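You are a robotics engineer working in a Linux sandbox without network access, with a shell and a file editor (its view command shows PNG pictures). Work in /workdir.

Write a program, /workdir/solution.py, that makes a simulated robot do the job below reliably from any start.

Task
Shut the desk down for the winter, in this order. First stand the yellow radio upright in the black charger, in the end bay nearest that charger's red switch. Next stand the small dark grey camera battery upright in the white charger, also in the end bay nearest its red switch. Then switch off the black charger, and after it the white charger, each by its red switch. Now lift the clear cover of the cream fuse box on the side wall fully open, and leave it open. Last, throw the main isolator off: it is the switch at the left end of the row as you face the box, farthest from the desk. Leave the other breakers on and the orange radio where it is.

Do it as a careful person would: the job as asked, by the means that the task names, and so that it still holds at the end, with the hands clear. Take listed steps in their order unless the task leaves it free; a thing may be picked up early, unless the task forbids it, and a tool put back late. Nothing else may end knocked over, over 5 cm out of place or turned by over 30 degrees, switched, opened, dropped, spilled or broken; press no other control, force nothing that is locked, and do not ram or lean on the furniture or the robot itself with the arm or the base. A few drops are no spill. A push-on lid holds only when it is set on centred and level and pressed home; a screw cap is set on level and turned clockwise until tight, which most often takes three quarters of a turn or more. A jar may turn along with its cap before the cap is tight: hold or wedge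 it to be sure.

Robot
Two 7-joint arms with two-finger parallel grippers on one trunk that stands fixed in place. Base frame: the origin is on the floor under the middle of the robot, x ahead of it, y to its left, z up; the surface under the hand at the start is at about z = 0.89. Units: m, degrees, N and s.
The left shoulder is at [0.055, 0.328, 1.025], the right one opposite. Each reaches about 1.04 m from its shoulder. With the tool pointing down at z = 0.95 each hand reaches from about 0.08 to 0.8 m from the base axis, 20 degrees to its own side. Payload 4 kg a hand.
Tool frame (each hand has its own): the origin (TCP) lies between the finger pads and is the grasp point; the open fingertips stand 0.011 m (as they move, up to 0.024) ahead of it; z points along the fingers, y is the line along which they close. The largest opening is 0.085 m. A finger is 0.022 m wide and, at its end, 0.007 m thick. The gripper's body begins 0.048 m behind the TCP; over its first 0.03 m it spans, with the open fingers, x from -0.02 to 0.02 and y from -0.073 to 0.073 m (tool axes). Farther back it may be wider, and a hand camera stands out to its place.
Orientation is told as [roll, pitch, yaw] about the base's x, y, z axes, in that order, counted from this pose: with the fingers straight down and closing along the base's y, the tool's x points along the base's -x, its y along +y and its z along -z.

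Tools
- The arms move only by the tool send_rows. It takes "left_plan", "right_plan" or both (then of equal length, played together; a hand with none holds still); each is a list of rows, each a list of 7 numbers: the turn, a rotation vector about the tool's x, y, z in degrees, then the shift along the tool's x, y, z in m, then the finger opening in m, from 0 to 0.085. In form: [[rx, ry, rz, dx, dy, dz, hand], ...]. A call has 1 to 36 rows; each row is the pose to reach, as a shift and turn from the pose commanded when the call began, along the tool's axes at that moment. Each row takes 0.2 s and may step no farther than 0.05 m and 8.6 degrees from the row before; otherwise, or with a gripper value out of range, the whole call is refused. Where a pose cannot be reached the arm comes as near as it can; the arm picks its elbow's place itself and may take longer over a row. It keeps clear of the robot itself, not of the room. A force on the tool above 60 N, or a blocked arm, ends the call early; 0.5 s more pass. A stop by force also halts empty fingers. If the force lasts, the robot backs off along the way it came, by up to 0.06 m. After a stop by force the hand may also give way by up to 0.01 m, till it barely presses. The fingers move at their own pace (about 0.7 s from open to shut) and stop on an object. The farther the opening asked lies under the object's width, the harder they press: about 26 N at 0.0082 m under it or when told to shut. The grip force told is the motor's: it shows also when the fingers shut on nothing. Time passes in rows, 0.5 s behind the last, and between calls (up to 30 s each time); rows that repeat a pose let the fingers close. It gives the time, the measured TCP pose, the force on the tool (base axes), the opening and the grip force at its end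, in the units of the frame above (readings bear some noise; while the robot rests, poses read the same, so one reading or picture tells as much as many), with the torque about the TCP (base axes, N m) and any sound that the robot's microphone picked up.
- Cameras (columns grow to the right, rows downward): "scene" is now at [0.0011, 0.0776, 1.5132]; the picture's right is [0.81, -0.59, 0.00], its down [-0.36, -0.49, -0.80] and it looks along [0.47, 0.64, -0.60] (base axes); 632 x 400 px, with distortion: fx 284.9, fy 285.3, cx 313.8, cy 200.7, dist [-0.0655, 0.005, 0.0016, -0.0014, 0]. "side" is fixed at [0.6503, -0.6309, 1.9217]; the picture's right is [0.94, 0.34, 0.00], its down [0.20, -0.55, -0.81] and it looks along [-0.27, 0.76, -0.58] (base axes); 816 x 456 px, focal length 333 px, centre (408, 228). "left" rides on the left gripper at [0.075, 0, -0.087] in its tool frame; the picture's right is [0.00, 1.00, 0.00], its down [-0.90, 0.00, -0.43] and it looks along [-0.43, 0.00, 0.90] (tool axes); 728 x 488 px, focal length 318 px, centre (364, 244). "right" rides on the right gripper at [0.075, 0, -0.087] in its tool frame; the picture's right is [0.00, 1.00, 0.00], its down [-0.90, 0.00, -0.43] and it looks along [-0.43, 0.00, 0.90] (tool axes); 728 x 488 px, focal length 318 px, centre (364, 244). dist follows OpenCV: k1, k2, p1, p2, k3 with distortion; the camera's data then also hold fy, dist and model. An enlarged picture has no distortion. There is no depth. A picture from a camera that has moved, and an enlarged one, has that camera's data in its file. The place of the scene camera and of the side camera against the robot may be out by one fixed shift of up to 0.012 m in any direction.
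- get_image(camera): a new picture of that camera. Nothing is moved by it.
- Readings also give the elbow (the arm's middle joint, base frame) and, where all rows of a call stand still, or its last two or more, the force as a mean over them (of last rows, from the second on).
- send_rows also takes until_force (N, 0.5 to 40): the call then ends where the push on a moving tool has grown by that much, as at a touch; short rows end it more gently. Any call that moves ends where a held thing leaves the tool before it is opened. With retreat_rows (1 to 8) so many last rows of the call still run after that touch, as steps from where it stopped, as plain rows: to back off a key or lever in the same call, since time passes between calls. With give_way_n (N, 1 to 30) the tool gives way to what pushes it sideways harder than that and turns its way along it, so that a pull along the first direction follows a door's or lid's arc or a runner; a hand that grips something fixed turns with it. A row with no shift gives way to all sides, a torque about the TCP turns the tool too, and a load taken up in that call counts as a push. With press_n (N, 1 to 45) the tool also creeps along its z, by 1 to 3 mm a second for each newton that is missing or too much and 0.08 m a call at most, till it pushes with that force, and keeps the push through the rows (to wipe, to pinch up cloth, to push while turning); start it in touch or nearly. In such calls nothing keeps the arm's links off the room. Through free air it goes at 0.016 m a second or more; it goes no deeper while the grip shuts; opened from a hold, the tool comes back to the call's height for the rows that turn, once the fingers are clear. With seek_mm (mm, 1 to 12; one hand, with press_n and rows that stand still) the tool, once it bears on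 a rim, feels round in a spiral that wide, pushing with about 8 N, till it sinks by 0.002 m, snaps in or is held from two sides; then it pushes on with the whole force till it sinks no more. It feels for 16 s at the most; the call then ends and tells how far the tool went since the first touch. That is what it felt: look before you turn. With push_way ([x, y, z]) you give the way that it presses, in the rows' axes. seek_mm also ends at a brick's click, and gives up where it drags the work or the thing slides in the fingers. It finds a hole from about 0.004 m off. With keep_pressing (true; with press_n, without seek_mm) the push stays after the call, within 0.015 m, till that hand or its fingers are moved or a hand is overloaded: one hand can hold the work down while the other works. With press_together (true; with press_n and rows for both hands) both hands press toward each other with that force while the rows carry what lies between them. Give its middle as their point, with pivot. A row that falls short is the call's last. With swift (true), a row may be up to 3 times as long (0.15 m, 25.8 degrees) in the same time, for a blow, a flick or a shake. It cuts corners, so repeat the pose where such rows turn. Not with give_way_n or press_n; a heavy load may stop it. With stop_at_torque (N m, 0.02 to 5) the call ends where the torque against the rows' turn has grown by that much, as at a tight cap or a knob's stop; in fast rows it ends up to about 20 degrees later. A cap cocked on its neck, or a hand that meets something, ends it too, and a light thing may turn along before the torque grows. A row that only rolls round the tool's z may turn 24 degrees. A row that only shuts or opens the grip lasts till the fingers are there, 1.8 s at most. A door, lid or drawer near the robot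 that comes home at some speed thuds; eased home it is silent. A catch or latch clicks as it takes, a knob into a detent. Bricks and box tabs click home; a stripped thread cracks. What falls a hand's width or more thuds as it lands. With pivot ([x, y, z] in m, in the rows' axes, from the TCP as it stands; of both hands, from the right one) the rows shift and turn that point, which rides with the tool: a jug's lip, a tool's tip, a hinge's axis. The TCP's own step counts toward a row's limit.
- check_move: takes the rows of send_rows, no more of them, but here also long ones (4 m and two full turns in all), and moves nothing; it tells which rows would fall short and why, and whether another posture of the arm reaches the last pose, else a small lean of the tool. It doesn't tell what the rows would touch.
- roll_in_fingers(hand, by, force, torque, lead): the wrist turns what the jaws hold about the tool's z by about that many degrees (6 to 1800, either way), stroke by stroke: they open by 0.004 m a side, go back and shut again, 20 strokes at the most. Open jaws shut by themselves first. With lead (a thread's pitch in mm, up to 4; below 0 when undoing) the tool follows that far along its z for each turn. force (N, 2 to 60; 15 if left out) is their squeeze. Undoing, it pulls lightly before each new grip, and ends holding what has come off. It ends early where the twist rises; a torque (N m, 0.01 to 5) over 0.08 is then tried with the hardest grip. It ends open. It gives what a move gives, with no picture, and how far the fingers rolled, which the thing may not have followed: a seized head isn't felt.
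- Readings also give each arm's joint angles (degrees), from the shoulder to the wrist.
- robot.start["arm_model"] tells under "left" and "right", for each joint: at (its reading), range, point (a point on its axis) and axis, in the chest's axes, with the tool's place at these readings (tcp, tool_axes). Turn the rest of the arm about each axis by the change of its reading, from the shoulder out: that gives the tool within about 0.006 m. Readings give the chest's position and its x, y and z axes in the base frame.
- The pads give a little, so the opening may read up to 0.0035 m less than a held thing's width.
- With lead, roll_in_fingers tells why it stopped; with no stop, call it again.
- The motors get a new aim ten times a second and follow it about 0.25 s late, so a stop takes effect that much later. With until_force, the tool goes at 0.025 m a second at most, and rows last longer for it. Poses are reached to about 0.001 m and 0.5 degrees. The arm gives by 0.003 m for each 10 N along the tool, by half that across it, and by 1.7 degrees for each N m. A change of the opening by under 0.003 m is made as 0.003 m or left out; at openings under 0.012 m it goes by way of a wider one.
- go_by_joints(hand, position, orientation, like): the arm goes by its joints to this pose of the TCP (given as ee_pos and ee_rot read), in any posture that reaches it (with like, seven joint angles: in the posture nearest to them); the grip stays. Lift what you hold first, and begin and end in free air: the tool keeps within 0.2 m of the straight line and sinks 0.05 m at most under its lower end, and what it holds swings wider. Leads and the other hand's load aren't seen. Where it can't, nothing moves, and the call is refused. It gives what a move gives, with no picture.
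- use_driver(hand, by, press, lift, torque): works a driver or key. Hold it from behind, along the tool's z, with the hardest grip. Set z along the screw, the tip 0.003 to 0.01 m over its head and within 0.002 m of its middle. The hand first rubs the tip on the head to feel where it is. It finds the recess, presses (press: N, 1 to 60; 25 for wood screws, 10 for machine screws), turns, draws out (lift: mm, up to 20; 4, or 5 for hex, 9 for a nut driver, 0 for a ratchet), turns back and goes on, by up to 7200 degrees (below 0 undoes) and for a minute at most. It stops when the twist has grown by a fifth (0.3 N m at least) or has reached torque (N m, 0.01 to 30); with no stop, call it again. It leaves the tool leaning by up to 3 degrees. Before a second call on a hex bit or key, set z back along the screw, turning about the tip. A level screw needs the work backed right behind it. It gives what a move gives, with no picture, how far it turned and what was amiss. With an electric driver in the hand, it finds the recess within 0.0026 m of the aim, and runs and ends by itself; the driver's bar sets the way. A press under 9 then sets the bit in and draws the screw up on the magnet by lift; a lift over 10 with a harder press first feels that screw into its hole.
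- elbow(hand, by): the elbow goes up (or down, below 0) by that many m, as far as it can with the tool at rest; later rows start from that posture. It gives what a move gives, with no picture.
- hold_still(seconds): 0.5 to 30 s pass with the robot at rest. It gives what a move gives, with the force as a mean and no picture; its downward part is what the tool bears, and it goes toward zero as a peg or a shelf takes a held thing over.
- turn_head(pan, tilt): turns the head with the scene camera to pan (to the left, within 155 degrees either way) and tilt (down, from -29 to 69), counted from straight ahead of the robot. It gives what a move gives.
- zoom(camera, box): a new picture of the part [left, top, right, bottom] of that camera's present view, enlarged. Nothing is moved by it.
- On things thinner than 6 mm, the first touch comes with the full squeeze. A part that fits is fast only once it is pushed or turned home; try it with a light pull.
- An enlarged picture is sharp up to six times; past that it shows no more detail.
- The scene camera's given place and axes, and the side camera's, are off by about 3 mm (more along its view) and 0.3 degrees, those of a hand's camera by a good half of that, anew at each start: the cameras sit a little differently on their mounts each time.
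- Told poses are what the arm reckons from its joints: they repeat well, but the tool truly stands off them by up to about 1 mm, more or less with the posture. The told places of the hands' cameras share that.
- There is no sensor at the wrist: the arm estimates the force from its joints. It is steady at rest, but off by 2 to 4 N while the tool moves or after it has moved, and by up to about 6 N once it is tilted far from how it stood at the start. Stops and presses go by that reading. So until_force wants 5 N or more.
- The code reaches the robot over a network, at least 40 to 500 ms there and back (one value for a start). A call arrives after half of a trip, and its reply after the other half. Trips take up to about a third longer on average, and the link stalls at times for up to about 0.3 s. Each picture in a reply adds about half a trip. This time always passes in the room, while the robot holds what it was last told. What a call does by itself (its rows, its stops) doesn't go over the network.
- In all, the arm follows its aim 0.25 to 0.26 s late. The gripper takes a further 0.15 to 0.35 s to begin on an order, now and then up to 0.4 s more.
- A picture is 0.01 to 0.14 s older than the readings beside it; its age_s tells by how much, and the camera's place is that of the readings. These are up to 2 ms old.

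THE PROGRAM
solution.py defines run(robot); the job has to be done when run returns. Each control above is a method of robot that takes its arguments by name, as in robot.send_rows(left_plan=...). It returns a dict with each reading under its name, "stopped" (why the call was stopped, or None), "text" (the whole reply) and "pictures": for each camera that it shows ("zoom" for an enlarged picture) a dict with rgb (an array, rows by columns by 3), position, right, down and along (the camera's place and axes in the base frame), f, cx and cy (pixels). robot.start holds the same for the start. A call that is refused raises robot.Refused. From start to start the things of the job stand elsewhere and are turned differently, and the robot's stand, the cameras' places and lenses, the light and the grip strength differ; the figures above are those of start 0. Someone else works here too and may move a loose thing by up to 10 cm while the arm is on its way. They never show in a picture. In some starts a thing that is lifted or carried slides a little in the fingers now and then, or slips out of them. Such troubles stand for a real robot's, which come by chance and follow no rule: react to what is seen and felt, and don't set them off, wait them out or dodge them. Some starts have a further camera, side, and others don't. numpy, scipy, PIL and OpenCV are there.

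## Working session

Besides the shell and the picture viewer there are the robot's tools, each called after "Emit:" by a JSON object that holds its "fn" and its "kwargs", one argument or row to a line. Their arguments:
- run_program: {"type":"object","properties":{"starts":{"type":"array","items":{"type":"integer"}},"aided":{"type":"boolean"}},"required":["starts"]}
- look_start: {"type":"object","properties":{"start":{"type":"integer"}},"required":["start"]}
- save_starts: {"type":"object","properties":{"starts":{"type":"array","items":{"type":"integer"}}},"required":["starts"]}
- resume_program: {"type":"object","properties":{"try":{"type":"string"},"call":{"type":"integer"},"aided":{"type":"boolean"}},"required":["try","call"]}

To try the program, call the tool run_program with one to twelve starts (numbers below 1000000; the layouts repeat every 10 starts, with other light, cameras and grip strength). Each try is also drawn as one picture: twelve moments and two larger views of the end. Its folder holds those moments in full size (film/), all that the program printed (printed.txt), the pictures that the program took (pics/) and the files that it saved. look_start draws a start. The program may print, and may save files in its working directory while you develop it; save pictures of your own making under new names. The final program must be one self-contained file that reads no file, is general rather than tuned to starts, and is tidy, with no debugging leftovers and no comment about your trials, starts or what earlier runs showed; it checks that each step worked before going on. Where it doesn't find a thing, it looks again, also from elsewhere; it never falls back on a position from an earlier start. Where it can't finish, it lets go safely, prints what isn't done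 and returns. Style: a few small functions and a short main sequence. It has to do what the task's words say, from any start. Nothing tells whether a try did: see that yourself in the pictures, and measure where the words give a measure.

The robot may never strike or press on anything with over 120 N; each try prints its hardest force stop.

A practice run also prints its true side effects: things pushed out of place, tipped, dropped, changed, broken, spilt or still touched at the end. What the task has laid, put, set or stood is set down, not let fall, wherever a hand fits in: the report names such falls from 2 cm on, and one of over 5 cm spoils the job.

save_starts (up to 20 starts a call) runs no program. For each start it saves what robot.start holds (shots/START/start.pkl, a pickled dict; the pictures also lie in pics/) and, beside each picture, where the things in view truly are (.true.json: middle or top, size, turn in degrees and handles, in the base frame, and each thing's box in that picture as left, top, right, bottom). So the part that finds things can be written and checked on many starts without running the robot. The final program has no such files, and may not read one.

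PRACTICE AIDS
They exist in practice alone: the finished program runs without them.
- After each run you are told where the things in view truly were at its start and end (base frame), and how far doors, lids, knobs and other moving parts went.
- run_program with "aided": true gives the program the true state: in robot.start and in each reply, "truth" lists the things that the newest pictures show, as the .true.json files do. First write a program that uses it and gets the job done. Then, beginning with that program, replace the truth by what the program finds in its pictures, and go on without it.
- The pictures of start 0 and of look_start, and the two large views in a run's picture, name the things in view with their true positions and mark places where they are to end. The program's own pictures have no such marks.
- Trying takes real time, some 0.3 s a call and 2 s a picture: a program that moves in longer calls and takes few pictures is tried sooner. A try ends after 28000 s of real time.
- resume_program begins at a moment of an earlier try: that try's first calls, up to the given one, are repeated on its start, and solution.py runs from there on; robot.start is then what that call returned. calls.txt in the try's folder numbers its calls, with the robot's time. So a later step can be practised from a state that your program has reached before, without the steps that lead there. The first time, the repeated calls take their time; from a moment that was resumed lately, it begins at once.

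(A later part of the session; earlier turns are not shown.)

```bash
cd /workdir && cat src/4_things.py
```

```text
# ---------------------------------------------------------------- the things

@dataclass(eq=False)
class Thing:
    """A loose box with rounded edges. Its frame is at the middle of its foot: x across its thickness, z up."""
    name: str
    colours: list       # each of a view: its mask
    tone: callable      # of a view: an image that falls off at its edges
    size: tuple         # thickness, width and height of the body
    rounding: float
    cap: tuple          # the same for what stands on top of it: the aerial, or the tab
    cap_colour: callable
    least_score: float
    holds: tuple        # tilts of the fingers, how far their tips go past its near face, and how far below its top
    pose: np.ndarray = None

    def corners(self, inset=0.0):
        x, y, z = self.size
        return np.array(list(product((inset - x / 2, x / 2 - inset), (inset - y / 2, y / 2 - inset), (inset, z - inset))))

    def points(self):
        x, y, z = self.size
        return np.array(list(product((-x / 2, x / 2), np.linspace(-y / 2, y / 2, 4), np.linspace(0, z, 4))))

    def middle(self, pose=None):
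        return place(self.pose if pose is None else pose, [0, 0, self.size[2] / 2])

    def solids(self, pose=None, spare=0.004):
        (x, y, z), (cap_x, cap_y, cap_z) = self.size, self.cap
        return [box(self.pose if pose is None else pose, (-a / 2 - spare, a / 2 + spare), (-b / 2 - spare, b / 2 + spare), (0, c + spare))
                for a, b, c in ((x, y, z), (cap_x, cap_y, z + cap_z))]

    def outline(self, view, pose):
        """Points on the body's outline as the camera sees it, and the outward normals there."""
        corners, points, normals = place(pose, self.corners(self.rounding)), [], []
        for a, b in ((a, a + bit) for a in range(8) for bit in (1, 2, 4) if not a & bit):
            normal = np.cross(corners[a] - view.origin, corners[b] - view.origin)
            normal *= np.sign(normal @ (view.origin - self.middle(pose))) / np.linalg.norm(normal)
            if ((corners - view.origin) @ normal).max() < 1e-9:
                count = int(40 * dist(corners[a], corners[b]) / sum(self.size)) + 2
                points += list(np.linspace(corners[a], corners[b], count) + self.rounding * normal)
                normals += [normal] * count
        return np.array(points), np.array(normals)

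    def trace(self, view, pose, frame, spreads, reach, leeway=0.0):
        """The pose near the given one that fits the edges in the picture, and the share of the outline that they
        bear out. Leeway is the part of a misfit in size that is let pass."""
        tone, pixel = self.tone(view), dist(view.origin, self.middle(pose)) / view.focus
        for span in (max(reach, 3 * pixel), max(reach / 2, 3 * pixel), 3 * pixel):
            points, normals = self.outline(view, pose)
            offsets = np.arange(-span, span, pixel / 3)
            inner, outer = (view.at(tone, points[:, None] + (offsets + side)[:, None] * normals[:, None])
                            for side in (-1.5 * pixel, 1.5 * pixel))
            falls = (inner - outer) * (outer > 0)
            sharp = falls.max(1) > 0.12
            edges, own = points + normals * offsets[falls.argmax(1), None], place(np.linalg.inv(pose), points)

            def misses(trial):
                off = ((place(trial, own) - edges) * normals).sum(1)
                return off - leeway * np.median(off)

            pose = settle(pose, frame, spreads, lambda trial: sharp * misses(trial) / (span / 4))
        return pose, np.mean(sharp & (np.abs(misses(pose)) < 0.8 * pixel + 0.016 * self.size[2]))

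    def capped(self, view, pose):
        """How much of the cap's colour shows along lines through where the cap is in that pose."""
        spots = [[(0, y, self.size[2] + z) for z in self.cap[2] * np.linspace(0.3, 0.8, 6)]
                 for y in self.cap[1] * np.linspace(-0.4, 0.4, 5)]
        return view.at(self.cap_colour(view), place(pose, spots)).mean(1)

    def resting(self, view, blob):
        """For each way of resting on the desk, the pose that fits a blob best, if any does."""
        (x, y, z), normals, corners = self.size, view.tangents(blob), self.corners(self.rounding)

        def misses(trial):
            return (((place(trial, corners) - view.origin) @ normals.T).max(0) + self.rounding) / 0.001

        def topness(trial):
            lines = self.capped(view, trial)
            return lines.max() - lines.min() / 2

        for attitude, level in ((BASE, z / 2), (turn("y", 90), x / 2), (turn("x", 90), y / 2)):
            frame = shift(*view.meet(blob.middle, [0, 0, DESK + level]))
            guesses = [frame @ turn("z", azimuth) @ attitude @ shift(z=-z / 2) for azimuth in (0, 60, 120)]
            if min(np.abs(misses(guess)).mean() for guess in guesses) < 250 * y:
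                fits = [settle(guess, frame, [0, 0, 60, 0.05, 0.05, 0], misses) for guess in guesses]
                pose = min(fits, key=lambda trial: np.abs(misses(trial)).sum())
                flipped = pose @ shift(z=z) @ np.linalg.inv(attitude) @ turn("z", 180) @ attitude
                if np.abs(misses(pose)).mean() < 100 * y:
                    yield pose if attitude is BASE else max(pose, flipped, key=topness)

    def find(self, view):
        """Look for it on the desk; from afar and in doubt, it is taken to stand upright."""
        record("find", self.name, self.pose)  #D
        wood, orange, fits = view.wood(), view.orange(), []
        blobs = [blob for colour in self.colours for blob in view.blobs(colour(view), 60)]
        known = [] if self.pose is None else [self.pose]
        for pose in [pose for blob in blobs for pose in self.resting(view, blob)] + known:
            ring = [(*self.middle(pose)[:2] + 0.07 * np.array([np.cos(a), np.sin(a)]), DESK) for a in range(19)]
            if view.at(wood, np.array(ring)).mean() > 0.25:
                pose, share = self.trace(view, pose, shift(*self.middle(pose)), [0, 0, 10, 0.005, 0.005, 0], 0.004, 0.4)
                points, normals = self.outline(view, pose)
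                if view.at(orange, points + 0.006 * normals).mean() < 0.3:      # or it is the other radio's aerial
                    fits.append((share * (0.6 + 0.4 * self.capped(view, pose).max()), pose))
        doubt = 1.1 * (view.origin[2] - DESK)
        score, pose = max(fits, key=lambda fit: fit[0] * (1 + doubt * fit[1][2, 2]), default=(0, None))
        if fits: print(f"   {self.name}: score {score:.2f}", tell(pose), sorted(round(float(m), 2) for m, _ in fits)[::-1][:4])  #D
        if score > self.least_score:
            self.pose = pose
        return score > self.least_score


@dataclass(eq=False)
class Charger:
    """Its frame is on the floor of the end bay by the switch: x to the back, y along the row of bays."""
    name: str
    pitch: float
    rim: float          # the height of the bays' collars
    depth: float        # their outer size from front to back
    pivot: tuple        # of the switch
    pose: np.ndarray = None
    load: Thing = None
    FLOOR = DESK + 0.025

    def lamps(self):
        return np.array([(-0.0322, k * self.pitch, -0.0025) for k in range(4)])

    def solids(self):
        """The body, the collars, the switch and what stands in the bay."""
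        x, y, _ = self.pivot
        return [box(self.pose, (-0.086, 0.046), (y - 0.032, 3 * self.pitch - y + 0.032), (-0.025, -0.003)),
                box(self.pose, (-self.depth / 2, self.depth / 2), (-0.42 * self.pitch, 3.42 * self.pitch), (0, self.rim)),
                box(self.pose, (x - 0.016, x + 0.016), (y - 0.008, y + 0.008), (0, 0.021)),
                *(self.load.solids(self.pose) if self.load else ())]

    def lean(self, view, pose):
        """How far behind its pivot the middle of the red switch stands; None if it is not in sight."""
        middle = place(pose, self.pivot) + [0, 0, 0.013]
        for blob in view.blobs(view.hued(-15, 11, 0.55), 12):
            offset = (view.meet(blob.middle, middle) - middle) @ pose[:3, :3]
            if np.linalg.norm(offset) < 0.015:
                return offset[0]

    def find(self, view):
        """Look for a row of lamps at this charger's pitch with the red switch by its first."""
        level = [0, 0, self.FLOOR + self.lamps()[0, 2]]
        mask = cv2.dilate(view.lamps().astype(np.uint8), np.ones((5, 5)))
        spots = np.array([view.meet(blob.middle, level) for blob in view.blobs(mask, 1)])
        for a, b, k in product(spots, spots, range(3)):
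            if abs(np.linalg.norm(b - a) / self.pitch - 1) < 0.13:
                pose = shift(*a) @ turn("z", bearing(b - a) - 90) @ shift(*-self.lamps()[k])
                pose = self.measure(view, pose, 3)
                if pose is not None and self.lean(view, pose) is not None:
                    self.pose = pose
                    return True
        return False

    def refit(self, view):
        """Measure it afresh from close by."""
        record("refit", self.name, self.pose)  #D
        pose = self.measure(view, self.pose, 2)
        if pose is not None:
            self.pose = pose
        elif not self.find(view):
            raise Trouble(f"the {self.name} is not where it was")

    def displays(self, view, pose):
        """For each bay, the lit spots of its display, in the charger's frame."""
        spots = view.meet(np.argwhere(view.lamps())[:, ::-1], place(pose, self.lamps()[0]))
        spots = place(np.linalg.inv(pose), spots)
        for lamp in self.lamps():
            lit = spots[np.linalg.norm(spots - lamp, axis=1) < 0.03]
            yield lit[np.abs(lit[:, 0] - np.median(lit[:, 0])) < 0.006] if len(lit) else lit

    def charges(self, view):
        """Whether the end bay's display shows tall figures in place of its dashes."""
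        self.refit(view)
        lit = next(self.displays(view, self.pose))
        print("   display", len(lit), lit.std(0).round(4) if len(lit) else "")  #D
        return len(lit) > 3 and lit[:, 0].std() > 0.0022

    def measure(self, view, pose, least):
        """Its pose, measured near the given one by the dashes that show whole; None if too few do."""
        lamps, pixels, pixel = [], [], dist(view.origin, pose[:3, 3]) / view.focus
        for lamp, lit in zip(self.lamps(), self.displays(view, pose)):
            if len(lit) > 3 and -0.7 * pixel < lit[:, 1].std() - 0.0065 < 0.002 and lit[:, 0].std() < 0.0025:
                lamps.append(lamp)
                pixels.append(view.pixels(place(pose, lit.mean(0))))
                STATE.setdefault("stds", []).append((lit[:, 1].std(), lit[:, 0].std(), dist(view.origin, pose[:3, 3])))  #D
        if len(lamps) >= least:
            def errors(trial):
                return (view.pixels(place(trial, lamps)) - pixels).ravel() / 0.4

            pose = settle(pose, pose, [0, 0, 10, 0.05, 0.05, 0.002], errors)
            print(f"   {self.name}: {len(lamps)} lamps, err {np.abs(errors(pose)).max():.1f}", tell(pose))  #D
            return pose if np.abs(errors(pose)).max() < 6 else None


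@dataclass(eq=False)
class FuseBox:
    """Its frame is at the middle of the cover's hinge: x into the wall, y to the left, z up."""
    name: str = "fuse box"
    pose: np.ndarray = None
    is_open: bool = False
    LEVER = np.array([-0.024, 0.116, -0.041])

    def solids(self):
        """The room that the cover may take."""
        return [box(self.pose, (-0.15, 0), (-0.15, 0.15), (-0.015 if self.is_open else -0.145, 0.08))]

    def lever(self, view, pose):
        """Where the red lever shows, from its place when on; None if it is not in sight."""
        middle = place(pose, self.LEVER)
        for blob in view.blobs(view.reddish(), 25):
            spots = (view.meet(blob.pixels, middle, pose[:3, 0]) - middle) @ pose[:3, :3]
            if np.linalg.norm(spots.mean(0)) < 0.03 and 0.018 < np.ptp(spots[:, 1]) < 0.045 and np.ptp(spots[:, 2]) < 0.04:
                return spots.mean(0)

    def shows(self, view, pose):
        """Whether the lever is there, with the even, pale strip of the case above the darker cover."""
        strip, panel = (view.at(view.value, place(pose, [(0, y, z) for y in np.linspace(0.05, 0.12, 8) for z in zs]))
                        for zs in ((0.015, 0.03), (-0.07, -0.08)))
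        low, middle, high = np.percentile(strip, (25, 50, 75))
        cased = self.is_open or (low > 0.7 * high and middle > 1.1 * np.median(panel) > 0)
        return cased and self.lever(view, pose) is not None

    def find(self, views, wall):
        """Look for a red patch that two pictures agree on; the wall's frame tells how the box is turned."""
        earlier = []
        for view in views:
            rays = [view.rays(blob.middle) for blob in view.blobs(view.reddish(), 25)[:25]]
            for (other, other_ray), ray in product(earlier, rays):
                if ray @ other_ray < np.cos(np.radians(17)):
                    point, miss = crossing(np.array([view.origin, other.origin]), np.array([ray, other_ray]))
                    pose = shift(*point - wall[:3, 3]) @ wall @ shift(*-self.LEVER)
                    if miss < 0.004 and self.shows(view, pose) and self.shows(other, pose):
                        self.pose = pose
                        return True
            earlier += [(view, ray) for ray in rays]
        return False


def loose_things():
    radio = dict(tone=View.vividness, size=(0.034, 0.056, 0.115), rounding=0.008, cap=(0.012, 0.042, 0.069),
                 cap_colour=View.dark_grey, least_score=0.4, holds=((45, 52, 58, 62, 66, 85, 115), (0.023,), 0.036))
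    battery = dict(tone=View.darkness, size=(0.013, 0.034, 0.042), rounding=0.002, cap=(0.002, 0.013, 0.006),
                   cap_colour=lambda view: view.hued(5, 28, 0.6), least_score=0.65,
                   holds=((25, 35, 45, 58, 80, 115), (0.0105, 0.0055), 0.014))
    return (Thing("yellow radio", [View.yellow], **radio), Thing("orange radio", [View.orange], **radio),
            Thing("battery", [View.dark_grey, View.near_black], **battery))


def chargers():
    return (Charger("black charger", 0.085, 0.020, 0.049, (-0.064, -0.023, -0.003)),
            Charger("white charger", 0.062, 0.017, 0.028, (-0.064, -0.011, -0.003)))
```

```bash
cd /workdir && cat src/5_steps.py
```

```text
# ---------------------------------------------------------------- looking round

def hand_views(cell, sights, distance):
    """Pictures by a hand, one for each (point, attitudes to choose from) that is within reach."""
    for point, attitudes in sights:
        gazes = [cell.arms[0].gaze(point, distance, attitude) for attitude in attitudes]
        with suppress(OutOfReach):
            arm, _ = cell.begin(Option(0.2 * k, [gaze], 0.085, None) for k, gaze in enumerate(gazes))
            yield arm.view()


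def head_views(cell, hints):
    """Pictures of the desk by the head, nearest to the hints first."""
    def remoteness(tile):
        way = turn("yz", tile[1], tile[0])[:3, 0]
        return min(dist(cell.lens.origin + way * (DESK - cell.lens.origin[2]) / way[2], hint) for hint in hints)

    cell.rest()
    for pan, tilt in sorted(product(range(-62, 63, 25), (36, 54)), key=remoteness):
        yield cell.view(pan, tilt)


def overhead_views(cell, hints):
    """Pictures of the desk by a hand, from above and from sides that the head does not see."""
    sights = [((*hint[:2], DESK), [aim(bearing(hint) + side * angle, 0) for angle in (135, 100, 170, 60)])
              for hint in hints for side in (1, -1)]
    return hand_views(cell, sights, 0.4)


def survey(cell, needed, sweeps=(head_views, overhead_views)):
    """Find the needed things afresh, and keep track of the other loose ones."""
    missing = [*needed, *cell.loose(*needed)]
    hints = [thing.pose[:3, 3] for thing in missing if thing.pose is not None] or [(0.6, 0, DESK)]
    for sweep in sweeps:
        for view in sweep(cell, hints):
            missing = [thing for thing in missing if not thing.find(view)]
            if not any(thing in needed or thing.pose is None for thing in missing):
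                return
        hints = [thing.pose[:3, 3] for thing in (*missing, *cell.things) if thing.pose is not None][:4] or hints
    if missing[0] in needed:
        raise Trouble(f"the {missing[0].name} is nowhere to be seen")


def keep_out(black, white):
    """The walls, the cabinet and the cluttered end of the desk, placed by the chargers between them."""
    return [box(black.pose, (0.1, 2), ALL, ALL), box(black.pose, (-0.04, 2), (-0.17, 2), (0.325, 2)),
            box(black.pose, (-0.85, 2), (0.36, 2), ALL), box(white.pose, (-0.45, 2), (-2, -0.14), (-1, 0.2))]


def take_stock(cell, black, white):
    survey(cell, [black, white])
    cell.room, cell.side_wall = keep_out(black, white), black.pose @ shift(y=0.4) @ turn("z", 90)


# ---------------------------------------------------------------- standing things in their bays

def holds(thing, sides):
    """Ways to take a thing from these sides: (cost, side, the width between the fingers, the tool in its frame)."""
    tilts, reaches, bite = thing.holds
    for side, tilt, reach in product(sides, tilts, reaches):
        depth, width = thing.size[1::-1] if side % 180 else thing.size[:2]
        tips = turn("z", side) @ shift(reach - depth / 2, 0, thing.size[2] - bite) @ aim(0, tilt)
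        yield (tilt - tilts[0]) / 15 + (reaches[0] - reach) * 200, side, width, tips @ shift(z=-tip(width))


Goal = namedtuple("Goal", "cost bay sides")
Transfer = namedtuple("Transfer", "bay side width hold height sidestep")
Route = namedtuple("Route", "look take lift carry pause hover seat leave")


def drawn_back(pose):
    return shift(z=0.075) @ pose @ shift(z=-0.035)


def route(start, plan):
    """The tool's poses on the way from the thing to the bay: level at the plan's height, then to a pause before it."""
    take = start @ plan.hold
    lift = shift(z=plan.height) @ take
    pause, seat = (plan.bay @ offset @ turn("z", -plan.side) @ plan.hold
                   for offset in (shift(-0.075, -plan.sidestep, 0.04), BASE))
    rise = pause[2, 3] - lift[2, 3]
    level = difference(lift, shift(z=-rise) @ pause)
    carry = moved(lift, level * np.clip(1 - 2 * rise / np.linalg.norm(level[3:]), 0, 1))
    return Route(take @ shift(z=-0.1), take, lift, carry, pause, shift(z=0.033) @ seat, seat, drawn_back(seat))


def transfers(cell, thing, start, goals):
    """The options for taking a thing from the start pose to one of the goals."""
    for goal in goals:
        for cost, side, width, hold in holds(thing, goal.sides):
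            load = np.insert(place(np.linalg.inv(hold), thing.points()), 3, 0.004, 1)
            for height, sidestep in product((0.015, 0.06, 0.12, 0.21), (0, 0.04)):
                plan = Transfer(goal.bay, side, width, hold, height, sidestep)
                way = route(start, plan)
                if way.take[2, 2] < 0 and any(arm.spans(way) for arm in cell.arms):
                    legs = ((way[:2], hand_balls(width + 0.029)), (way[2:5], np.r_[hand_balls(width), load]),
                            (way[4:], hand_balls(width + 0.016)))
                    risk = sum(cell.risk(poses, balls, thing) for poses, balls in legs)
                    yield Option(goal.cost + cost + 15 * height + 5 * sidestep + risk, way, width + 0.029, plan)


def waysides(cell, thing, goal, attitudes, swings):
    """The free spots on the desk from which the thing, in one of these attitudes, can best be taken to the goal.
    The hand may come to them swung round from the front by right angles, and so hold the thing by other sides."""
    spots = [goal.bay @ shift(x, y, DESK - goal.bay[2, 3]) @ attitude
             for x, y, attitude in product((-0.18, -0.27, -0.36), (-0.2, -0.1, 0, 0.1), attitudes)]
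    spots = [spot for spot in spots if gap(place(spot, thing.points()), 0, cell.boxes(thing)) > 0.03]
    costs = [cell.rehearse(list(transfers(cell, thing, spot, [goal]))) for spot in spots]
    print("   waysides", *(min(99, int(c)) for c in costs))  #D
    return [Goal(costs[k], spots[k] @ turn("z", swing), (swing, swing + 180))
            for k in np.argsort(costs)[:8] for swing in swings if costs[k] < STUCK]


def approach(cell, arm, thing, hold):
    """Go in to the thing with the open hand, watching it on the way; tells whether it stayed as expected."""
    for back in (0.045, 0):
        expected = thing.pose
        found = thing.find(arm.view(thing.middle(), 0.2)) or thing.find(arm.view())
        thing.pose = min(thing.pose, thing.pose @ turn("z", 180), key=lambda pose: apart(expected, pose)[0])
        check(thing.name, thing.pose)  #D
        if not found or (apart(expected, thing.pose) > (20, 0.03)).any():
            print("Trouble (minor):", "moved" if found else "not found", thing.name)  #D
            arm.move(shift(z=0.06) @ arm.pose)
            if not found:
                survey(cell, [thing], (overhead_views, head_views))
            return False
        take = thing.pose @ hold
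        arm.move(take @ shift(z=-back - 0.035), take @ shift(z=-back), pace=0.015)
    return True


def pick_up(cell, thing, goals):
    """Take the thing in a hold that suits one of the goals: (arm, plan)."""
    for _ in range(3):
        arm, plan = cell.begin(transfers(cell, thing, thing.pose, goals))
        if approach(cell, arm, thing, plan.hold):
            arm.clasp(plan.width)
            return arm, plan
    raise Trouble(f"the {thing.name} is not where it was")


def check_grip(arm, thing):
    if not arm.holds():
        raise Trouble(f"the {thing.name} is not in the fingers")


def seen_hold(arm, thing, hold):
    """The tool's pose in the held thing's frame, as the hand's camera shows it."""
    check_grip(arm, thing)
    pose = arm.pose @ np.linalg.inv(hold)
    view = arm.view(thing.middle(pose), thing.size[2] + 0.05)
    check(thing.name, pose)  #D
    record("held", thing.name, pose, arm.pose)  #D
    pose, share = thing.trace(view, pose, arm.pose, [0, 0.3, 0, 0.003, 0.002, 0.003], 0.007)
    print(f"   held {share:.2f}")  #D
    if share < 0.45:
        raise Trouble(f"the {thing.name} has slipped in the fingers")
    check(thing.name, pose)  #D
    return np.linalg.inv(pose) @ arm.pose


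def lower(arm, seat, depth):
    """Lower the held thing until something bears it; tells how far above the seat the tool is then."""
    arm.send([shift(z=-depth) @ seat], pace=0.003, until_force=7)
    return arm.pose[2, 3] - seat[2, 3]


def insert(arm, thing, plan, charger):
    """From the pause before the bay: measure, go over it and lower the thing; if it lands on the rim, aim beside."""
    hold = plan.hold
    for y, x in product((0, -0.003, 0.003), (0, -0.0035, 0.0035)):
        hold = seen_hold(arm, thing, hold)
        charger.refit(arm.view())
        check(charger.name, charger.pose)  #D
        pause, seat = arm.pose, charger.pose @ shift(x, y) @ turn("z", -plan.side) @ hold
        arm.move(shift(z=charger.rim + 0.01) @ seat, pace=0.015)
        height = lower(arm, seat, 0.008)
        print(f"   seated {height * 1000:.1f} F {arm.read('contact_force')} off {(difference(charger.pose, arm.pose @ np.linalg.inv(hold) @ turn('z', plan.side)) * [1, 1, 1, 1000, 1000, 1000]).round(1)} side {plan.side}"); peek(arm, thing, charger)  #D
        check_grip(arm, thing)
        if height < charger.rim / 2:
            return charger.pose
        arm.move(shift(z=0.02) @ arm.pose, pause)
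    raise Trouble(f"the {thing.name} does not go into its bay")


def set_down(arm, thing, plan):
    """From the pause before a spot on the desk: stand the thing there."""
    spot = plan.bay @ turn("z", -plan.side)
    seat = spot @ seen_hold(arm, thing, plan.hold)
    arm.move(shift(z=0.02) @ seat)
    lower(arm, seat, 0.012)
    return spot


def put_back(arm, way):
    """Return what is held to where it was taken."""
    if apart(arm.pose, way.take)[1] > 0.02:
        raised = shift(z=max(0, way.pause[2, 3] - arm.pose[2, 3])) @ arm.pose
        arm.send([raised, way.carry, way.lift], until_force=20)
    lower(arm, way.take, 0.012)


def transfer(cell, thing, goals, put, *where):
    """Carry the thing to one of the goals and put it there, or else put it back; then let go."""
    arm, plan = pick_up(cell, thing, goals)
    way = route(thing.pose, plan)
    try:
        check_grip(arm, thing)
        arm.move(way.lift, way.carry, way.pause, pace=0.02)
        thing.pose = put(arm, thing, plan, *where)
    except Exception:
        if arm.holds():
            put_back(arm, way)
        raise
    finally:
        arm.grip(plan.width + 0.016)
        arm.send([drawn_back(arm.pose)], pace=0.015)


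def set_aside(cell, thing, goal):
    """Move the thing to a better spot on the desk: upright, or if that cannot be done, lying."""
    standing = [turn("z", azimuth) for azimuth in (0, 40, -40)]
    lying = [shift(z=thing.size[0] / 2) @ turn("yz", 90, azimuth) for azimuth in (0, 90, -90)]
    try:
        transfer(cell, thing, waysides(cell, thing, goal, standing, (0, 90, -90)), set_down)
    except OutOfReach:
        transfer(cell, thing, waysides(cell, thing, goal, lying, (0,)), set_down)


def fetch(cell, thing, charger):
    """Take the thing to the end bay, by way of a better spot on the desk if need be."""
    survey(cell, [thing])
    if thing.pose[2, 2] < 0.5:
        survey(cell, [thing], (overhead_views,))
    goal = Goal(0, charger.pose, (0, 180))
    try:
        transfer(cell, thing, [goal], insert, charger)
    except OutOfReach:
        set_aside(cell, thing, goal)
        transfer(cell, thing, [goal], insert, charger)


def dock(cell, thing, charger):
    if charger.load is None:
        fetch(cell, thing, charger)
        cell.things.remove(thing)
        charger.load = thing
    arm, _ = cell.begin(strokes(cell, charger))
    if not charger.charges(arm.view()):
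        cell.things.append(thing)
        charger.load = None
        raise Trouble(f"the {charger.name} does not show the {thing.name} in its bay")


# ---------------------------------------------------------------- the chargers' switches

def stroke(charger, attitude):
    """The way of the shut fingers: look, come in behind the switch, draw it forward and lift off."""
    tips = place(attitude, list(product((-0.011, 0.011), (-0.007, 0.007), (tip(0),))))
    edge = tips[tips[:, 2] < tips[:, 2].min() + 0.001]
    edge = edge[edge[:, 0] < edge[:, 0].min() + 0.001].mean(0)
    frame = charger.pose @ shift(*charger.pivot) @ shift(*-edge)
    spots = ((0.012, 0.045), (0.017, 0.01), (0.004, 0.013), (-0.007, 0.014), (-0.007, 0.05))
    poses = [frame @ shift(x, 0, z) @ attitude for x, z in spots]
    return [shift(z=0.02) @ poses[0] @ shift(z=-0.06), *poses]


def strokes(cell, charger):
    for azimuth, tilt in product((0, -20, 20), (25, 32, 40, 50)):
        poses = stroke(charger, aim(azimuth, tilt))
        cost = abs(azimuth) / 10 + (tilt - 25) / 20 + cell.risk(poses, hand_balls(0), charger)
        yield Option(cost, poses, 0, aim(azimuth, tilt))


def is_off(arm, charger):
    view = arm.view()
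    charger.refit(view)
    lean = charger.lean(view, charger.pose)
    check(charger.name, charger.pose); print(f"   lean {lean}")  #D
    if lean is None:
        raise Trouble(f"the switch of the {charger.name} is not in sight")
    return lean < 0


def switch_off(cell, charger):
    arm, attitude = cell.begin(strokes(cell, charger))
    for _ in range(4):
        if is_off(arm, charger):
            return
        look, over, behind, *pull, _ = stroke(charger, attitude)
        arm.move(over)
        if not arm.send([behind], pace=0.005, until_force=10):
            arm.send(pull, pace=0.003, until_force=20)
        arm.move(shift(z=0.035) @ arm.pose, look)
    raise Trouble(f"the {charger.name} stays on")


# ---------------------------------------------------------------- the fuse box

def wall_sights(cell):
    """Spots along the side wall, starting opposite the robot."""
    spots = place(cell.side_wall, list(product((0,), np.arange(0.3, 1, 0.15), (0.42, 0.58))))
    facing = turn("z", bearing(cell.side_wall[:3, 0]))
    attitudes = [facing @ aim(azimuth, tilt) for azimuth in (-20, -35, 0) for tilt in (75, 90, 60)]
    return [(spot, attitudes) for spot in sorted(spots, key=lambda spot: dist(spot, (0, 0, 1.45)))]


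def locate(cell, fuse_box):
    """Find the fuse box, and measure it from close by."""
    if fuse_box.pose is None and not fuse_box.find(hand_views(cell, wall_sights(cell), 0.34), cell.side_wall):
        raise Trouble("the fuse box is nowhere to be seen")
    check(fuse_box.name, fuse_box.pose)  #D
    lever, facing = place(fuse_box.pose, fuse_box.LEVER), turn("z", bearing(cell.side_wall[:3, 0]))
    ways = ((-20, 105), (-25, 70), (0, 105), (-40, 90), (0, 70), (20, 105))
    if not fuse_box.find(hand_views(cell, [(lever, [facing @ aim(*way)]) for way in ways], 0.3), cell.side_wall):
        fuse_box.pose = None
        raise Trouble("the fuse box is not where it seemed")
    check(fuse_box.name, fuse_box.pose)  #D


def hook(fuse_box, attitude, angle):
    """The pose in which the shut fingertips bear the cover's lower edge at that angle."""
    risen = min(1, angle / 60)
    edge = place(turn("y", angle), [-0.023 - 0.02 * risen, 0, -0.126 + 0.009 * risen])
    return fuse_box.pose @ shift(*edge) @ attitude @ shift(0.011, 0, -tip(0))


def lifts(fuse_box):
    for azimuth, tilt in product((0, -20, 20, -40, 40), (110, 100, 120)):
        arc = [hook(fuse_box, aim(azimuth, tilt), angle) for angle in (0, 50, 105)]
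        under = shift(z=-0.035) @ arc[0]
        poses = [shift(z=-0.01) @ under @ shift(z=-0.12), under, *arc]
        yield Option(abs(azimuth) / 30 + abs(tilt - 110) / 20, poses, 0, (aim(azimuth, tilt), poses))


def open_cover(cell, fuse_box):
    locate(cell, fuse_box)
    arm, (attitude, poses) = cell.begin(lifts(fuse_box))
    arm.move(*poses[1:3], pace=0.01, until_force=15)
    arm.move(*(hook(fuse_box, attitude, angle) for angle in range(10, 90, 10)), until_force=20)
    stopped = arm.send([hook(fuse_box, attitude, angle) for angle in (90, 100, 108)], pace=0.003, until_force=8)
    short = apart(arm.pose, hook(fuse_box, attitude, 100))[1]
    print(f"   cover {bool(stopped)} {short:.4f}", arm.read("contact_force")); check("cover")  #D
    arm.move(shift(z=-0.06) @ arm.pose @ shift(z=-0.05))
    if not stopped or short > 0.014:
        raise Trouble("the cover did not come to its stop")
    fuse_box.is_open = True


def thrust(fuse_box, attitude):
    """The way of the shut fingers: look, come in over the lever, press it down and draw back."""
    spots = ((-0.12, 0), (-0.04, 0.016), (0.002, 0.016), (0.002, -0.016))
    frame = fuse_box.pose @ shift(*fuse_box.LEVER)
    return [frame @ shift(x, 0.001, z) @ attitude @ shift(-0.011, 0, -tip(0)) for x, z in spots]


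def throw_isolator(cell, fuse_box):
    locate(cell, fuse_box)
    attitudes = [(abs(azimuth) / 10 + abs(tilt - 100) / 10, aim(azimuth, tilt))
                 for azimuth, tilt in product((0, -15, 15), (100, 90))]
    arm, attitude = cell.begin(Option(cost, thrust(fuse_box, one), 0, one) for cost, one in attitudes)
    look, before, over, down = thrust(fuse_box, attitude)
    for _ in range(3):
        offset = fuse_box.lever(arm.view(), fuse_box.pose)
        print("   lever", offset); check("breaker")  #D
        if offset is None:
            raise Trouble("the isolator is not in sight")
        if offset[2] < -0.007:
            arm.send([shift(z=-0.03) @ look @ shift(z=-0.06)], until_force=15)
            return
        arm.move(before)
        if not arm.send([over], pace=0.005, until_force=8):
            arm.send([down], pace=0.003, until_force=15)
        arm.move(arm.pose @ shift(z=-0.04), look)
    raise Trouble("the isolator stays on")


# ---------------------------------------------------------------- the job

def attempt(cell, step, *things):
    """Try a step a few times, looking for its charger anew after trouble; tells whether it worked."""
    for again in range(6):
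        try:
            if again and isinstance(things[-1], Charger):
                with suppress(Trouble):
                    survey(cell, things[-1:], (head_views,))
            step(cell, *things)
            return True
        except (Trouble, cell.robot.Refused, ValueError) as trouble:
            print(f"Trouble: {trouble}.")
    return False


def run(robot):
    (yellow, orange, battery), (black, white), fuse_box = loose_things(), chargers(), FuseBox()
    cell = Cell(robot, [yellow, orange, battery, black, white, fuse_box])
    watch(cell)  #D
    steps = [("find the chargers", take_stock, black, white),
             ("stand the yellow radio in the black charger", dock, yellow, black),
             ("stand the battery in the white charger", dock, battery, white),
             ("switch off the black charger", switch_off, black),
             ("switch off the white charger", switch_off, white),
             ("open the fuse box", open_cover, fuse_box),
             ("throw the main isolator off", throw_isolator, fuse_box)]
    while steps and attempt(cell, *steps[0][1:]):
        print(f"Done: {steps.pop(0)[0]}.")
    for words, *_ in steps:
        print(f"Not done: {words}.")
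    finish()  #D
```

```bash
cd /workdir && cat src/debug.py && cat build.sh brief.py && cat dev/t44.py dev/t45.py && cat dev/e2e.py dev/s2.py && ls dev
```

```text
import builtins, pickle, time
LOG, STATE = [], {}
def print(*a, **k):
    """all to log.txt, only the main lines to the console"""
    text = ' '.join(str(x) for x in a)
    if STATE.get('cell'):
        with open('log.txt', 'a') as f: f.write(f"{STATE['cell'].readings.get('clock', 0):6.1f} {text}\n")
        if text.startswith(('Trouble', 'Not done')): builtins.print(text[:150])
    else: builtins.print(text, **k)
def tell(pose):
    return f"[{pose[0,3]:.4f} {pose[1,3]:.4f} {pose[2,3]:.4f}] yaw {bearing(pose[:3,1]):.1f} tilt {np.degrees(np.arccos(pose[2,2].clip(-1,1))):.1f}"
def watch(cell):
    STATE['cell'] = cell; STATE['t'] = time.time(); open('log.txt', 'w').close()
NAMES = {'yellow radio': 'beach radio', 'battery': 'camera battery', 'black charger': 'radio charger switch', 'white charger': 'camera battery charger switch',
         'fuse box': 'fuse box main breaker', 'cover': 'fuse box cover', 'breaker': 'fuse box main breaker'}
def check(name, pose=None):
    """compare with the truth (aided only)"""
    cell = STATE.get('cell')
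    if cell is None or 'truth' not in cell.robot.start: return
    truth = [t for t in STATE['truth'] if t['name'] == NAMES[name]]
    if not truth: return print(f"      ? {name} not in view")
    if pose is None: return print(f"      = {name} now {truth[0].get('now')}")
    if 'pivot' in truth[0]:
        t = truth[0]; local = {'black charger': (-0.064, -0.023, -0.003), 'white charger': (-0.064, -0.011, -0.003), 'fuse box': (-0.006, 0.116, -0.051)}[name]
        err = (place(pose, local) - t['pivot']) @ pose[:3, :3] * 1000
        yaw = (bearing(pose[:3, 1]) - bearing(t['axis']) + 90) % 180 - 90
        return print(f"      = {name} err {err.round(1)} yaw {yaw:.1f} now {t['now']}")
    t = min(truth, key=lambda t: dist(t['centre'], pose[:3, 3]))
    mid = place(pose, [0, 0, 0.092 if 'radio' in name else 0.021])
    err = (mid - t['centre']) @ pose[:3, :3] * 1000
    print(f"      = {name} err {err.round(1)} yaw {(bearing(pose[:3, 1]) - t['yaw'] + 90) % 180 - 90:.1f} tilt {np.degrees(np.arccos(pose[2,2].clip(-1,1))):.1f}/{t.get('tilt')} foot {t['foot_top_z'][0]}")
def finish():
    print(f"end real {time.time() - STATE['t']:.0f}")
def noted(reply):
    STATE['truth'] = reply.get('truth') or []; STATE['n'] = STATE.get('n', -1) + 1
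def record(kind, name, *data):
    if STATE.get('cell'):
        LOG.append((STATE['n'], kind, name, data, STATE['truth']))
        with open('record.pkl', 'wb') as f: pickle.dump(LOG, f)
def peek(arm, thing, charger):
    """true offset of the thing from its bay (aided only)"""
    if 'truth' not in arm.robot.start: return
    arm.view()
    bay = [t for t in STATE['truth'] if t['name'] == NAMES[charger.name].replace('switch', 'slot four')]
    ts = [t for t in STATE['truth'] if t['name'] == NAMES[thing.name]]
    if bay and ts:
        t = min(ts, key=lambda t: dist(t['centre'], bay[0]['top']))
        print('      = in bay', ((np.array(t['centre']) - bay[0]['top']) @ charger.pose[:3, :3] * 1000).round(1)[:2], 'yaw', (t['yaw'] - bay[0]['yaw'] + 90) % 180 - 90, 'tilt', t['tilt'], 'foot', t['foot_top_z'][0])
#!/bin/bash
# build.sh        -> debug build;  build.sh final -> clean build;  build.sh x.py -> debug build + x.py
cd /workdir/src
if [ "$1" = final ]; then cat [0-9]_*.py | grep -v '#D$' > ../solution.py; else cat [0-9]_*.py debug.py "$@" > ../solution.py; fi
python3 -m py_compile ../solution.py
import sys,glob,re
for pat in sys.argv[1:]:
  for d in sorted(glob.glob('/workdir/runs/'+pat)):
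    out=[]
    for l in open(d+'/log.txt'):
        t,_,r=l.strip().partition(' '); r=r.strip(); w=r.split()
        if not w: continue
        if w[0]=='plan': out.append(w[1][0]+w[2][1:]+':'+w[4].split('.')[0])
        elif w[0]=='Done:': out.append(f'|{float(t):.0f}s|')
        elif w[0].startswith('Trouble') or w[0]=='Not': out.append('\n  '+t+' '+r[:90]+'\n')
        elif w[0]=='seated': out.append('seat '+w[1])
        elif r.startswith('= in bay'): out.append(re.sub(r'\s+',' ',r[9:].split(' foot')[0]))
        elif w[0]=='held': out.append('held '+w[1])
        elif w[0]=='lean': out.append('lean '+(f'{float(w[1])*1000:.1f}' if w[1]!='None' else 'None'))
        elif r.startswith('= fuse box'): out.append('fb'+re.sub(r'\s+',' ',r[15:].split(' yaw')[0]))
        elif w[0]=='cover': out.append(' '.join(w[:3]))
        elif w[0]=='lever': out.append('lever '+(f"{float(w[-1].strip(']'))*1000:.1f}" if w[1]!='None' else 'None'))
        elif w[0]=='off': out.append('off')
        elif w[0]=='end': out.append(r)
    print(d[14:],' '.join(out))
exec(open('/workdir/dev/sim.py').read())
import collections
np.set_printoptions(precision=2)
with contextlib.redirect_stdout(io.StringIO()): cell,yel,ora,bat,black,white,R=world(1)
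ora.pose=R@shift(.478,.52,DESK)@turn('z',-5)
arm=cell.arms[1]; print(np.degrees(arm.low),np.degrees(arm.high),np.degrees(arm.posture))
goal=Goal(0,black.pose,(0,180))
def diag(spot):
    opts=[o for o in transfers(cell,yel,spot,[goal]) if arm.spans(o.poses)]
    fin=[o for o in opts if o.cost<np.inf]
    desc=collections.Counter((round(np.degrees(np.arccos(-o.poses[1][2,2]))),o.note.height) for o in fin)
    if not fin: return f'{len(opts)} span, 0 free'
    poses=np.array([o.poses for o in fin]); which=RANDOM.integers(len(fin),size=1500)
    robot=cell.rest_of_robot(arm); boxes=robot+cell.desk+cell.boxes()
    ways=detours(arm.pose,poses[which,0],1); q,c=arm.follow(np.tile(arm.posture,(1500,1)),np.zeros(1500),through(np.insert(ways,0,arm.pose,1),10),boxes,boxes)
    ok=c<STUCK; q=q[ok]; paths=through(np.insert(poses,0,poses[:,0],1),9)[which[ok],8:]; why=collections.Counter(); alive=np.ones(len(q),bool)
    for k,g in enumerate(paths.swapaxes(0,1)):
        after,miss=arm.track(q,g); slack,room=arm.margins(after,boxes,robot); sw=np.abs(after-q).max(1)
        for i in np.flatnonzero(alive):
            r='miss' if miss[i]>.002 else 'swing' if sw[i]>.5 else f'j{np.minimum(after[i]-arm.low,arm.high-after[i]).argmin()+1}' if slack[i]<.09 else 'room' if room[i]<.012 else None
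            if r: alive[i]=False; why[Route._fields[(k+8)//9]+':'+r]+=1
        q=after
    return f'{len(fin)}/{len(opts)} min {min(o.cost for o in fin):.1f} {dict(desc)} transit {ok.sum()} alive {alive.sum()} {dict(why.most_common(4))}'
for x,y,az in product((-.18,-.27,-.36),(-.3,-.2,-.1),(0,40)):
    spot=black.pose@shift(x,y,-.025)@turn('z',az)
    print(x,y,az,f'{gap(place(spot,yel.points()),0,cell.boxes(yel)):.2f}',diag(spot))
exec(open('/workdir/dev/t44.py').read().split('def diag')[0])
spot=black.pose@shift(-.27,-.2,-.025)
fin=[o for o in transfers(cell,yel,spot,[goal]) if arm.spans(o.poses) and o.cost<np.inf]
poses=np.array([o.poses for o in fin]); robot=cell.rest_of_robot(arm); boxes=robot+cell.desk+cell.boxes()
print(arm.pose[:3,3],bearing(arm.pose[:3,0]),poses[0,0][:3,3],bearing(poses[0,0][:3,0]))
for spread in (.5,1,2):
    N=3000; which=RANDOM.integers(len(fin),size=N); ways=detours(arm.pose,poses[which,0],spread); q=np.tile(arm.posture,(N,1)); why=collections.Counter(); alive=np.ones(N,bool)
    for k,g in enumerate(through(np.insert(ways,0,arm.pose,1),10).swapaxes(0,1)):
        after,miss=arm.track(q,g); slack,room=arm.margins(after,boxes,boxes); sw=np.abs(after-q).max(1)
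        for i in np.flatnonzero(alive):
            r='miss' if miss[i]>.002 else 'swing' if sw[i]>.5 else f'j{np.minimum(after[i]-arm.low,arm.high-after[i]).argmin()+1}' if slack[i]<.09 else 'room' if room[i]<.012 else None
            if r: alive[i]=False; why[f'{k//10}:'+r]+=1
        q=after
    print(spread,alive.sum(),why.most_common(8)); print(np.degrees(q[alive][:6]).round())
# random IK
q=RANDOM.uniform(arm.low,arm.high,(3000,7)); G=np.tile(poses[0,0],(3000,1,1))
for _ in range(15):
    q2,miss=arm.track(q,G); q=q+np.clip(q2-q,-.5,.5)
q=(q+np.pi)%(2*np.pi)-np.pi; slack,room=arm.margins(q,boxes,boxes); ok=(miss<.001)&(slack>.09)&(room>.012)
qq,c=arm.follow(q[ok],np.zeros(ok.sum()),np.tile(through(poses[0],9),(ok.sum(),1,1,1)),boxes,robot)
print(ok.sum(),(c<STUCK).sum()); A=np.degrees(q[ok][c<STUCK]).round(); print(A[np.argsort(A[:,0])][::max(1,len(A)//14)])
exec(open('/workdir/dev/sim.py').read())
import warnings; warnings.simplefilter("ignore")
def rehearse(n,seed):
    global RANDOM
    RANDOM=np.random.default_rng(seed); g=globals()
    cell,yel,ora,bat,black,white,R=world(n); fb=FuseBox(); cell.things.append(fb); F=R@shift(.1,.863,1.473)@turn('z',90)
    cell.side_wall=black.pose @ shift(y=0.4) @ turn("z", 90); cell.robot.Refused=KeyError
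    Arm.view=lambda *a:None; Thing.find=lambda *a:True; Charger.refit=lambda *a:None; Charger.charges=lambda *a:True
    Cell.view=lambda *a:None; Charger.find=lambda *a:True
    cnt={}
    def lean(s,*a): cnt[s.name]=cnt.get(s.name,0)+1; return 1 if cnt[s.name]==1 else -1
    Charger.lean=lean
    def lever(s,*a): cnt['l']=cnt.get('l',0)+1; return [0,0,0] if cnt['l']==1 else [0,0,-1]
    FuseBox.lever=lever
    def find(s,views,wall):
        k=RANDOM.integers(2,5); got=0
        for v in views:
            got+=1
            if got>=k: break
        if got>=2: s.pose=F
        return got>=2
    FuseBox.find=find
    g['seen_hold']=lambda a,t,h:h
    def lower(arm,seat,depth): arm.send([seat]); return 0
    g['lower']=lower; Arm.holds=lambda *a:True
    if not hasattr(Arm,'send0'): Arm.send0=Arm.send
    def send(s,poses,pace=.035,**k):
        if k.get('until_force')==8 and len(poses)==3: s.send0(poses[:2]); return 'touch'
        return s.send0(poses)
    Arm.send=send
    steps=[(dock,yel,black),(dock,bat,white),(switch_off,black),(switch_off,white),(open_cover,fb),(throw_isolator,fb)]
    for st in steps:
        print('STEP',st[0].__name__)
        if not attempt(cell,*st): return st[0].__name__
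    return 'ok'
if __name__=='__main__':
  for a in sys.argv[2:]:
    n=int(a); buf=io.StringIO(); t=time.time()
    with contextlib.redirect_stdout(buf): r=rehearse(n,int(sys.argv[1]))
    out=[]
    for l in buf.getvalue().split('\n'):
        w=l.split()
        if l.startswith('STEP'): out.append('|'+w[1][:4])
        elif l.startswith('   plan'): out.append(w[1][0]+w[2][1:]+':'+w[4].split('.')[0])
        elif l.startswith('   waysides'): out.append('W'+''.join(w[1:]).replace('1000.','x')[:60])
        elif l.startswith('Trouble'): out.append('['+l[9:40]+']')
    print(n,r,f'{time.time()-t:.0f}s',' '.join(out),flush=True)
# stress: whole random layouts (any stand), both fetches.  s2.py seed count [only k]
exec(open('/workdir/dev/e2e.py').read().split("def rehearse")[0])
g=globals()
Arm.view=lambda *a:None; Thing.find=lambda *a:True; Charger.refit=lambda *a:None; Charger.charges=lambda *a:True; Cell.view=lambda *a:None; Charger.find=lambda *a:True
g['seen_hold']=lambda a,t,h:h; g['survey']=lambda cell,*a:cell.rest()
def lower(arm,seat,depth): arm.send([seat]); return 0
Arm.holds=lambda *a:True
seed,count=int(sys.argv[1]),int(sys.argv[2]); only=[int(a) for a in sys.argv[3:]]
rng=np.random.default_rng(seed); good=0
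for k in range(count):
    n=int(rng.choice([0,2,8,3,1])); buf=io.StringIO(); t=time.time()
    while 1:
        a=rng.uniform([.27,.25,0],[.5,.48,180]); b=rng.uniform([.27,.03,0],[.57,.4,180])
        if dist(a[:2],b[:2])>.06 and dist(a[:2],(.478,.52))>.11: break
    if only and k not in only: continue
    RANDOM=np.random.default_rng(k)
    with contextlib.redirect_stdout(io.StringIO()): cell,yel,ora,bat,black,white,R=world(n)
    yel.pose=R@shift(*a[:2],DESK)@turn('z',a[2]-90); bat.pose=R@shift(*b[:2],DESK)@turn('z',b[2]-90); ora.pose=R@shift(.478,.52,DESK)@turn('z',-5)
    res='ok'
    with contextlib.redirect_stdout(buf):
        for th,ch in ((yel,black),(bat,white)):
            print('STEP')
            try: dock(cell,th,ch)
            except Trouble as e: res='FAIL-'+th.name[0]+' '+str(e)[:30]; break
    out=[]; good+=res=='ok'
    for l in buf.getvalue().split('\n'):
        w=l.split()
        if l.startswith('   plan'): out.append(w[1][0]+w[2][1:]+':'+w[4].split('.')[0])
        elif l.startswith('STEP'): out.append('|')
        elif l.startswith('   waysides'): out.append('W'+(' '.join(w[1:]).replace('1000.','x') if only else ''))
    if res!='ok' or 'W' in out or only: print(k,n,res,f'{time.time()-t:.0f}s',a.round(2),b.round(2),' '.join(out),flush=True)
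print(good,'of',count)
base.py
col.py
e2e.py
expl.py
f1.py
f10.py
f11.py
f2.py
f3.py
f4.py
f5.py
f6.py
f7.py
f8.py
f9.py
kin.py
led.py
m1.py
m2.py
masks.py
off.py
rec.py
replay.py
s1.py
s2.py
sim.py
t1.py
t10.py
t11.py
t2.py
t20.py
t21.py
t22.py
t23.py
t24.py
t25.py
t26.py
t27.py
t28.py
t29.py
t3.py
t30.py
t31.py
t32.py
t33.py
t34.py
t35.py
t36.py
t37.py
t38.py
t39.py
t4.py
t40.py
t41.py
t42.py
t43.py
t44.py
t45.py
t5.py
t6.py
t7.py
t8.py
t9.py
tri.py
```

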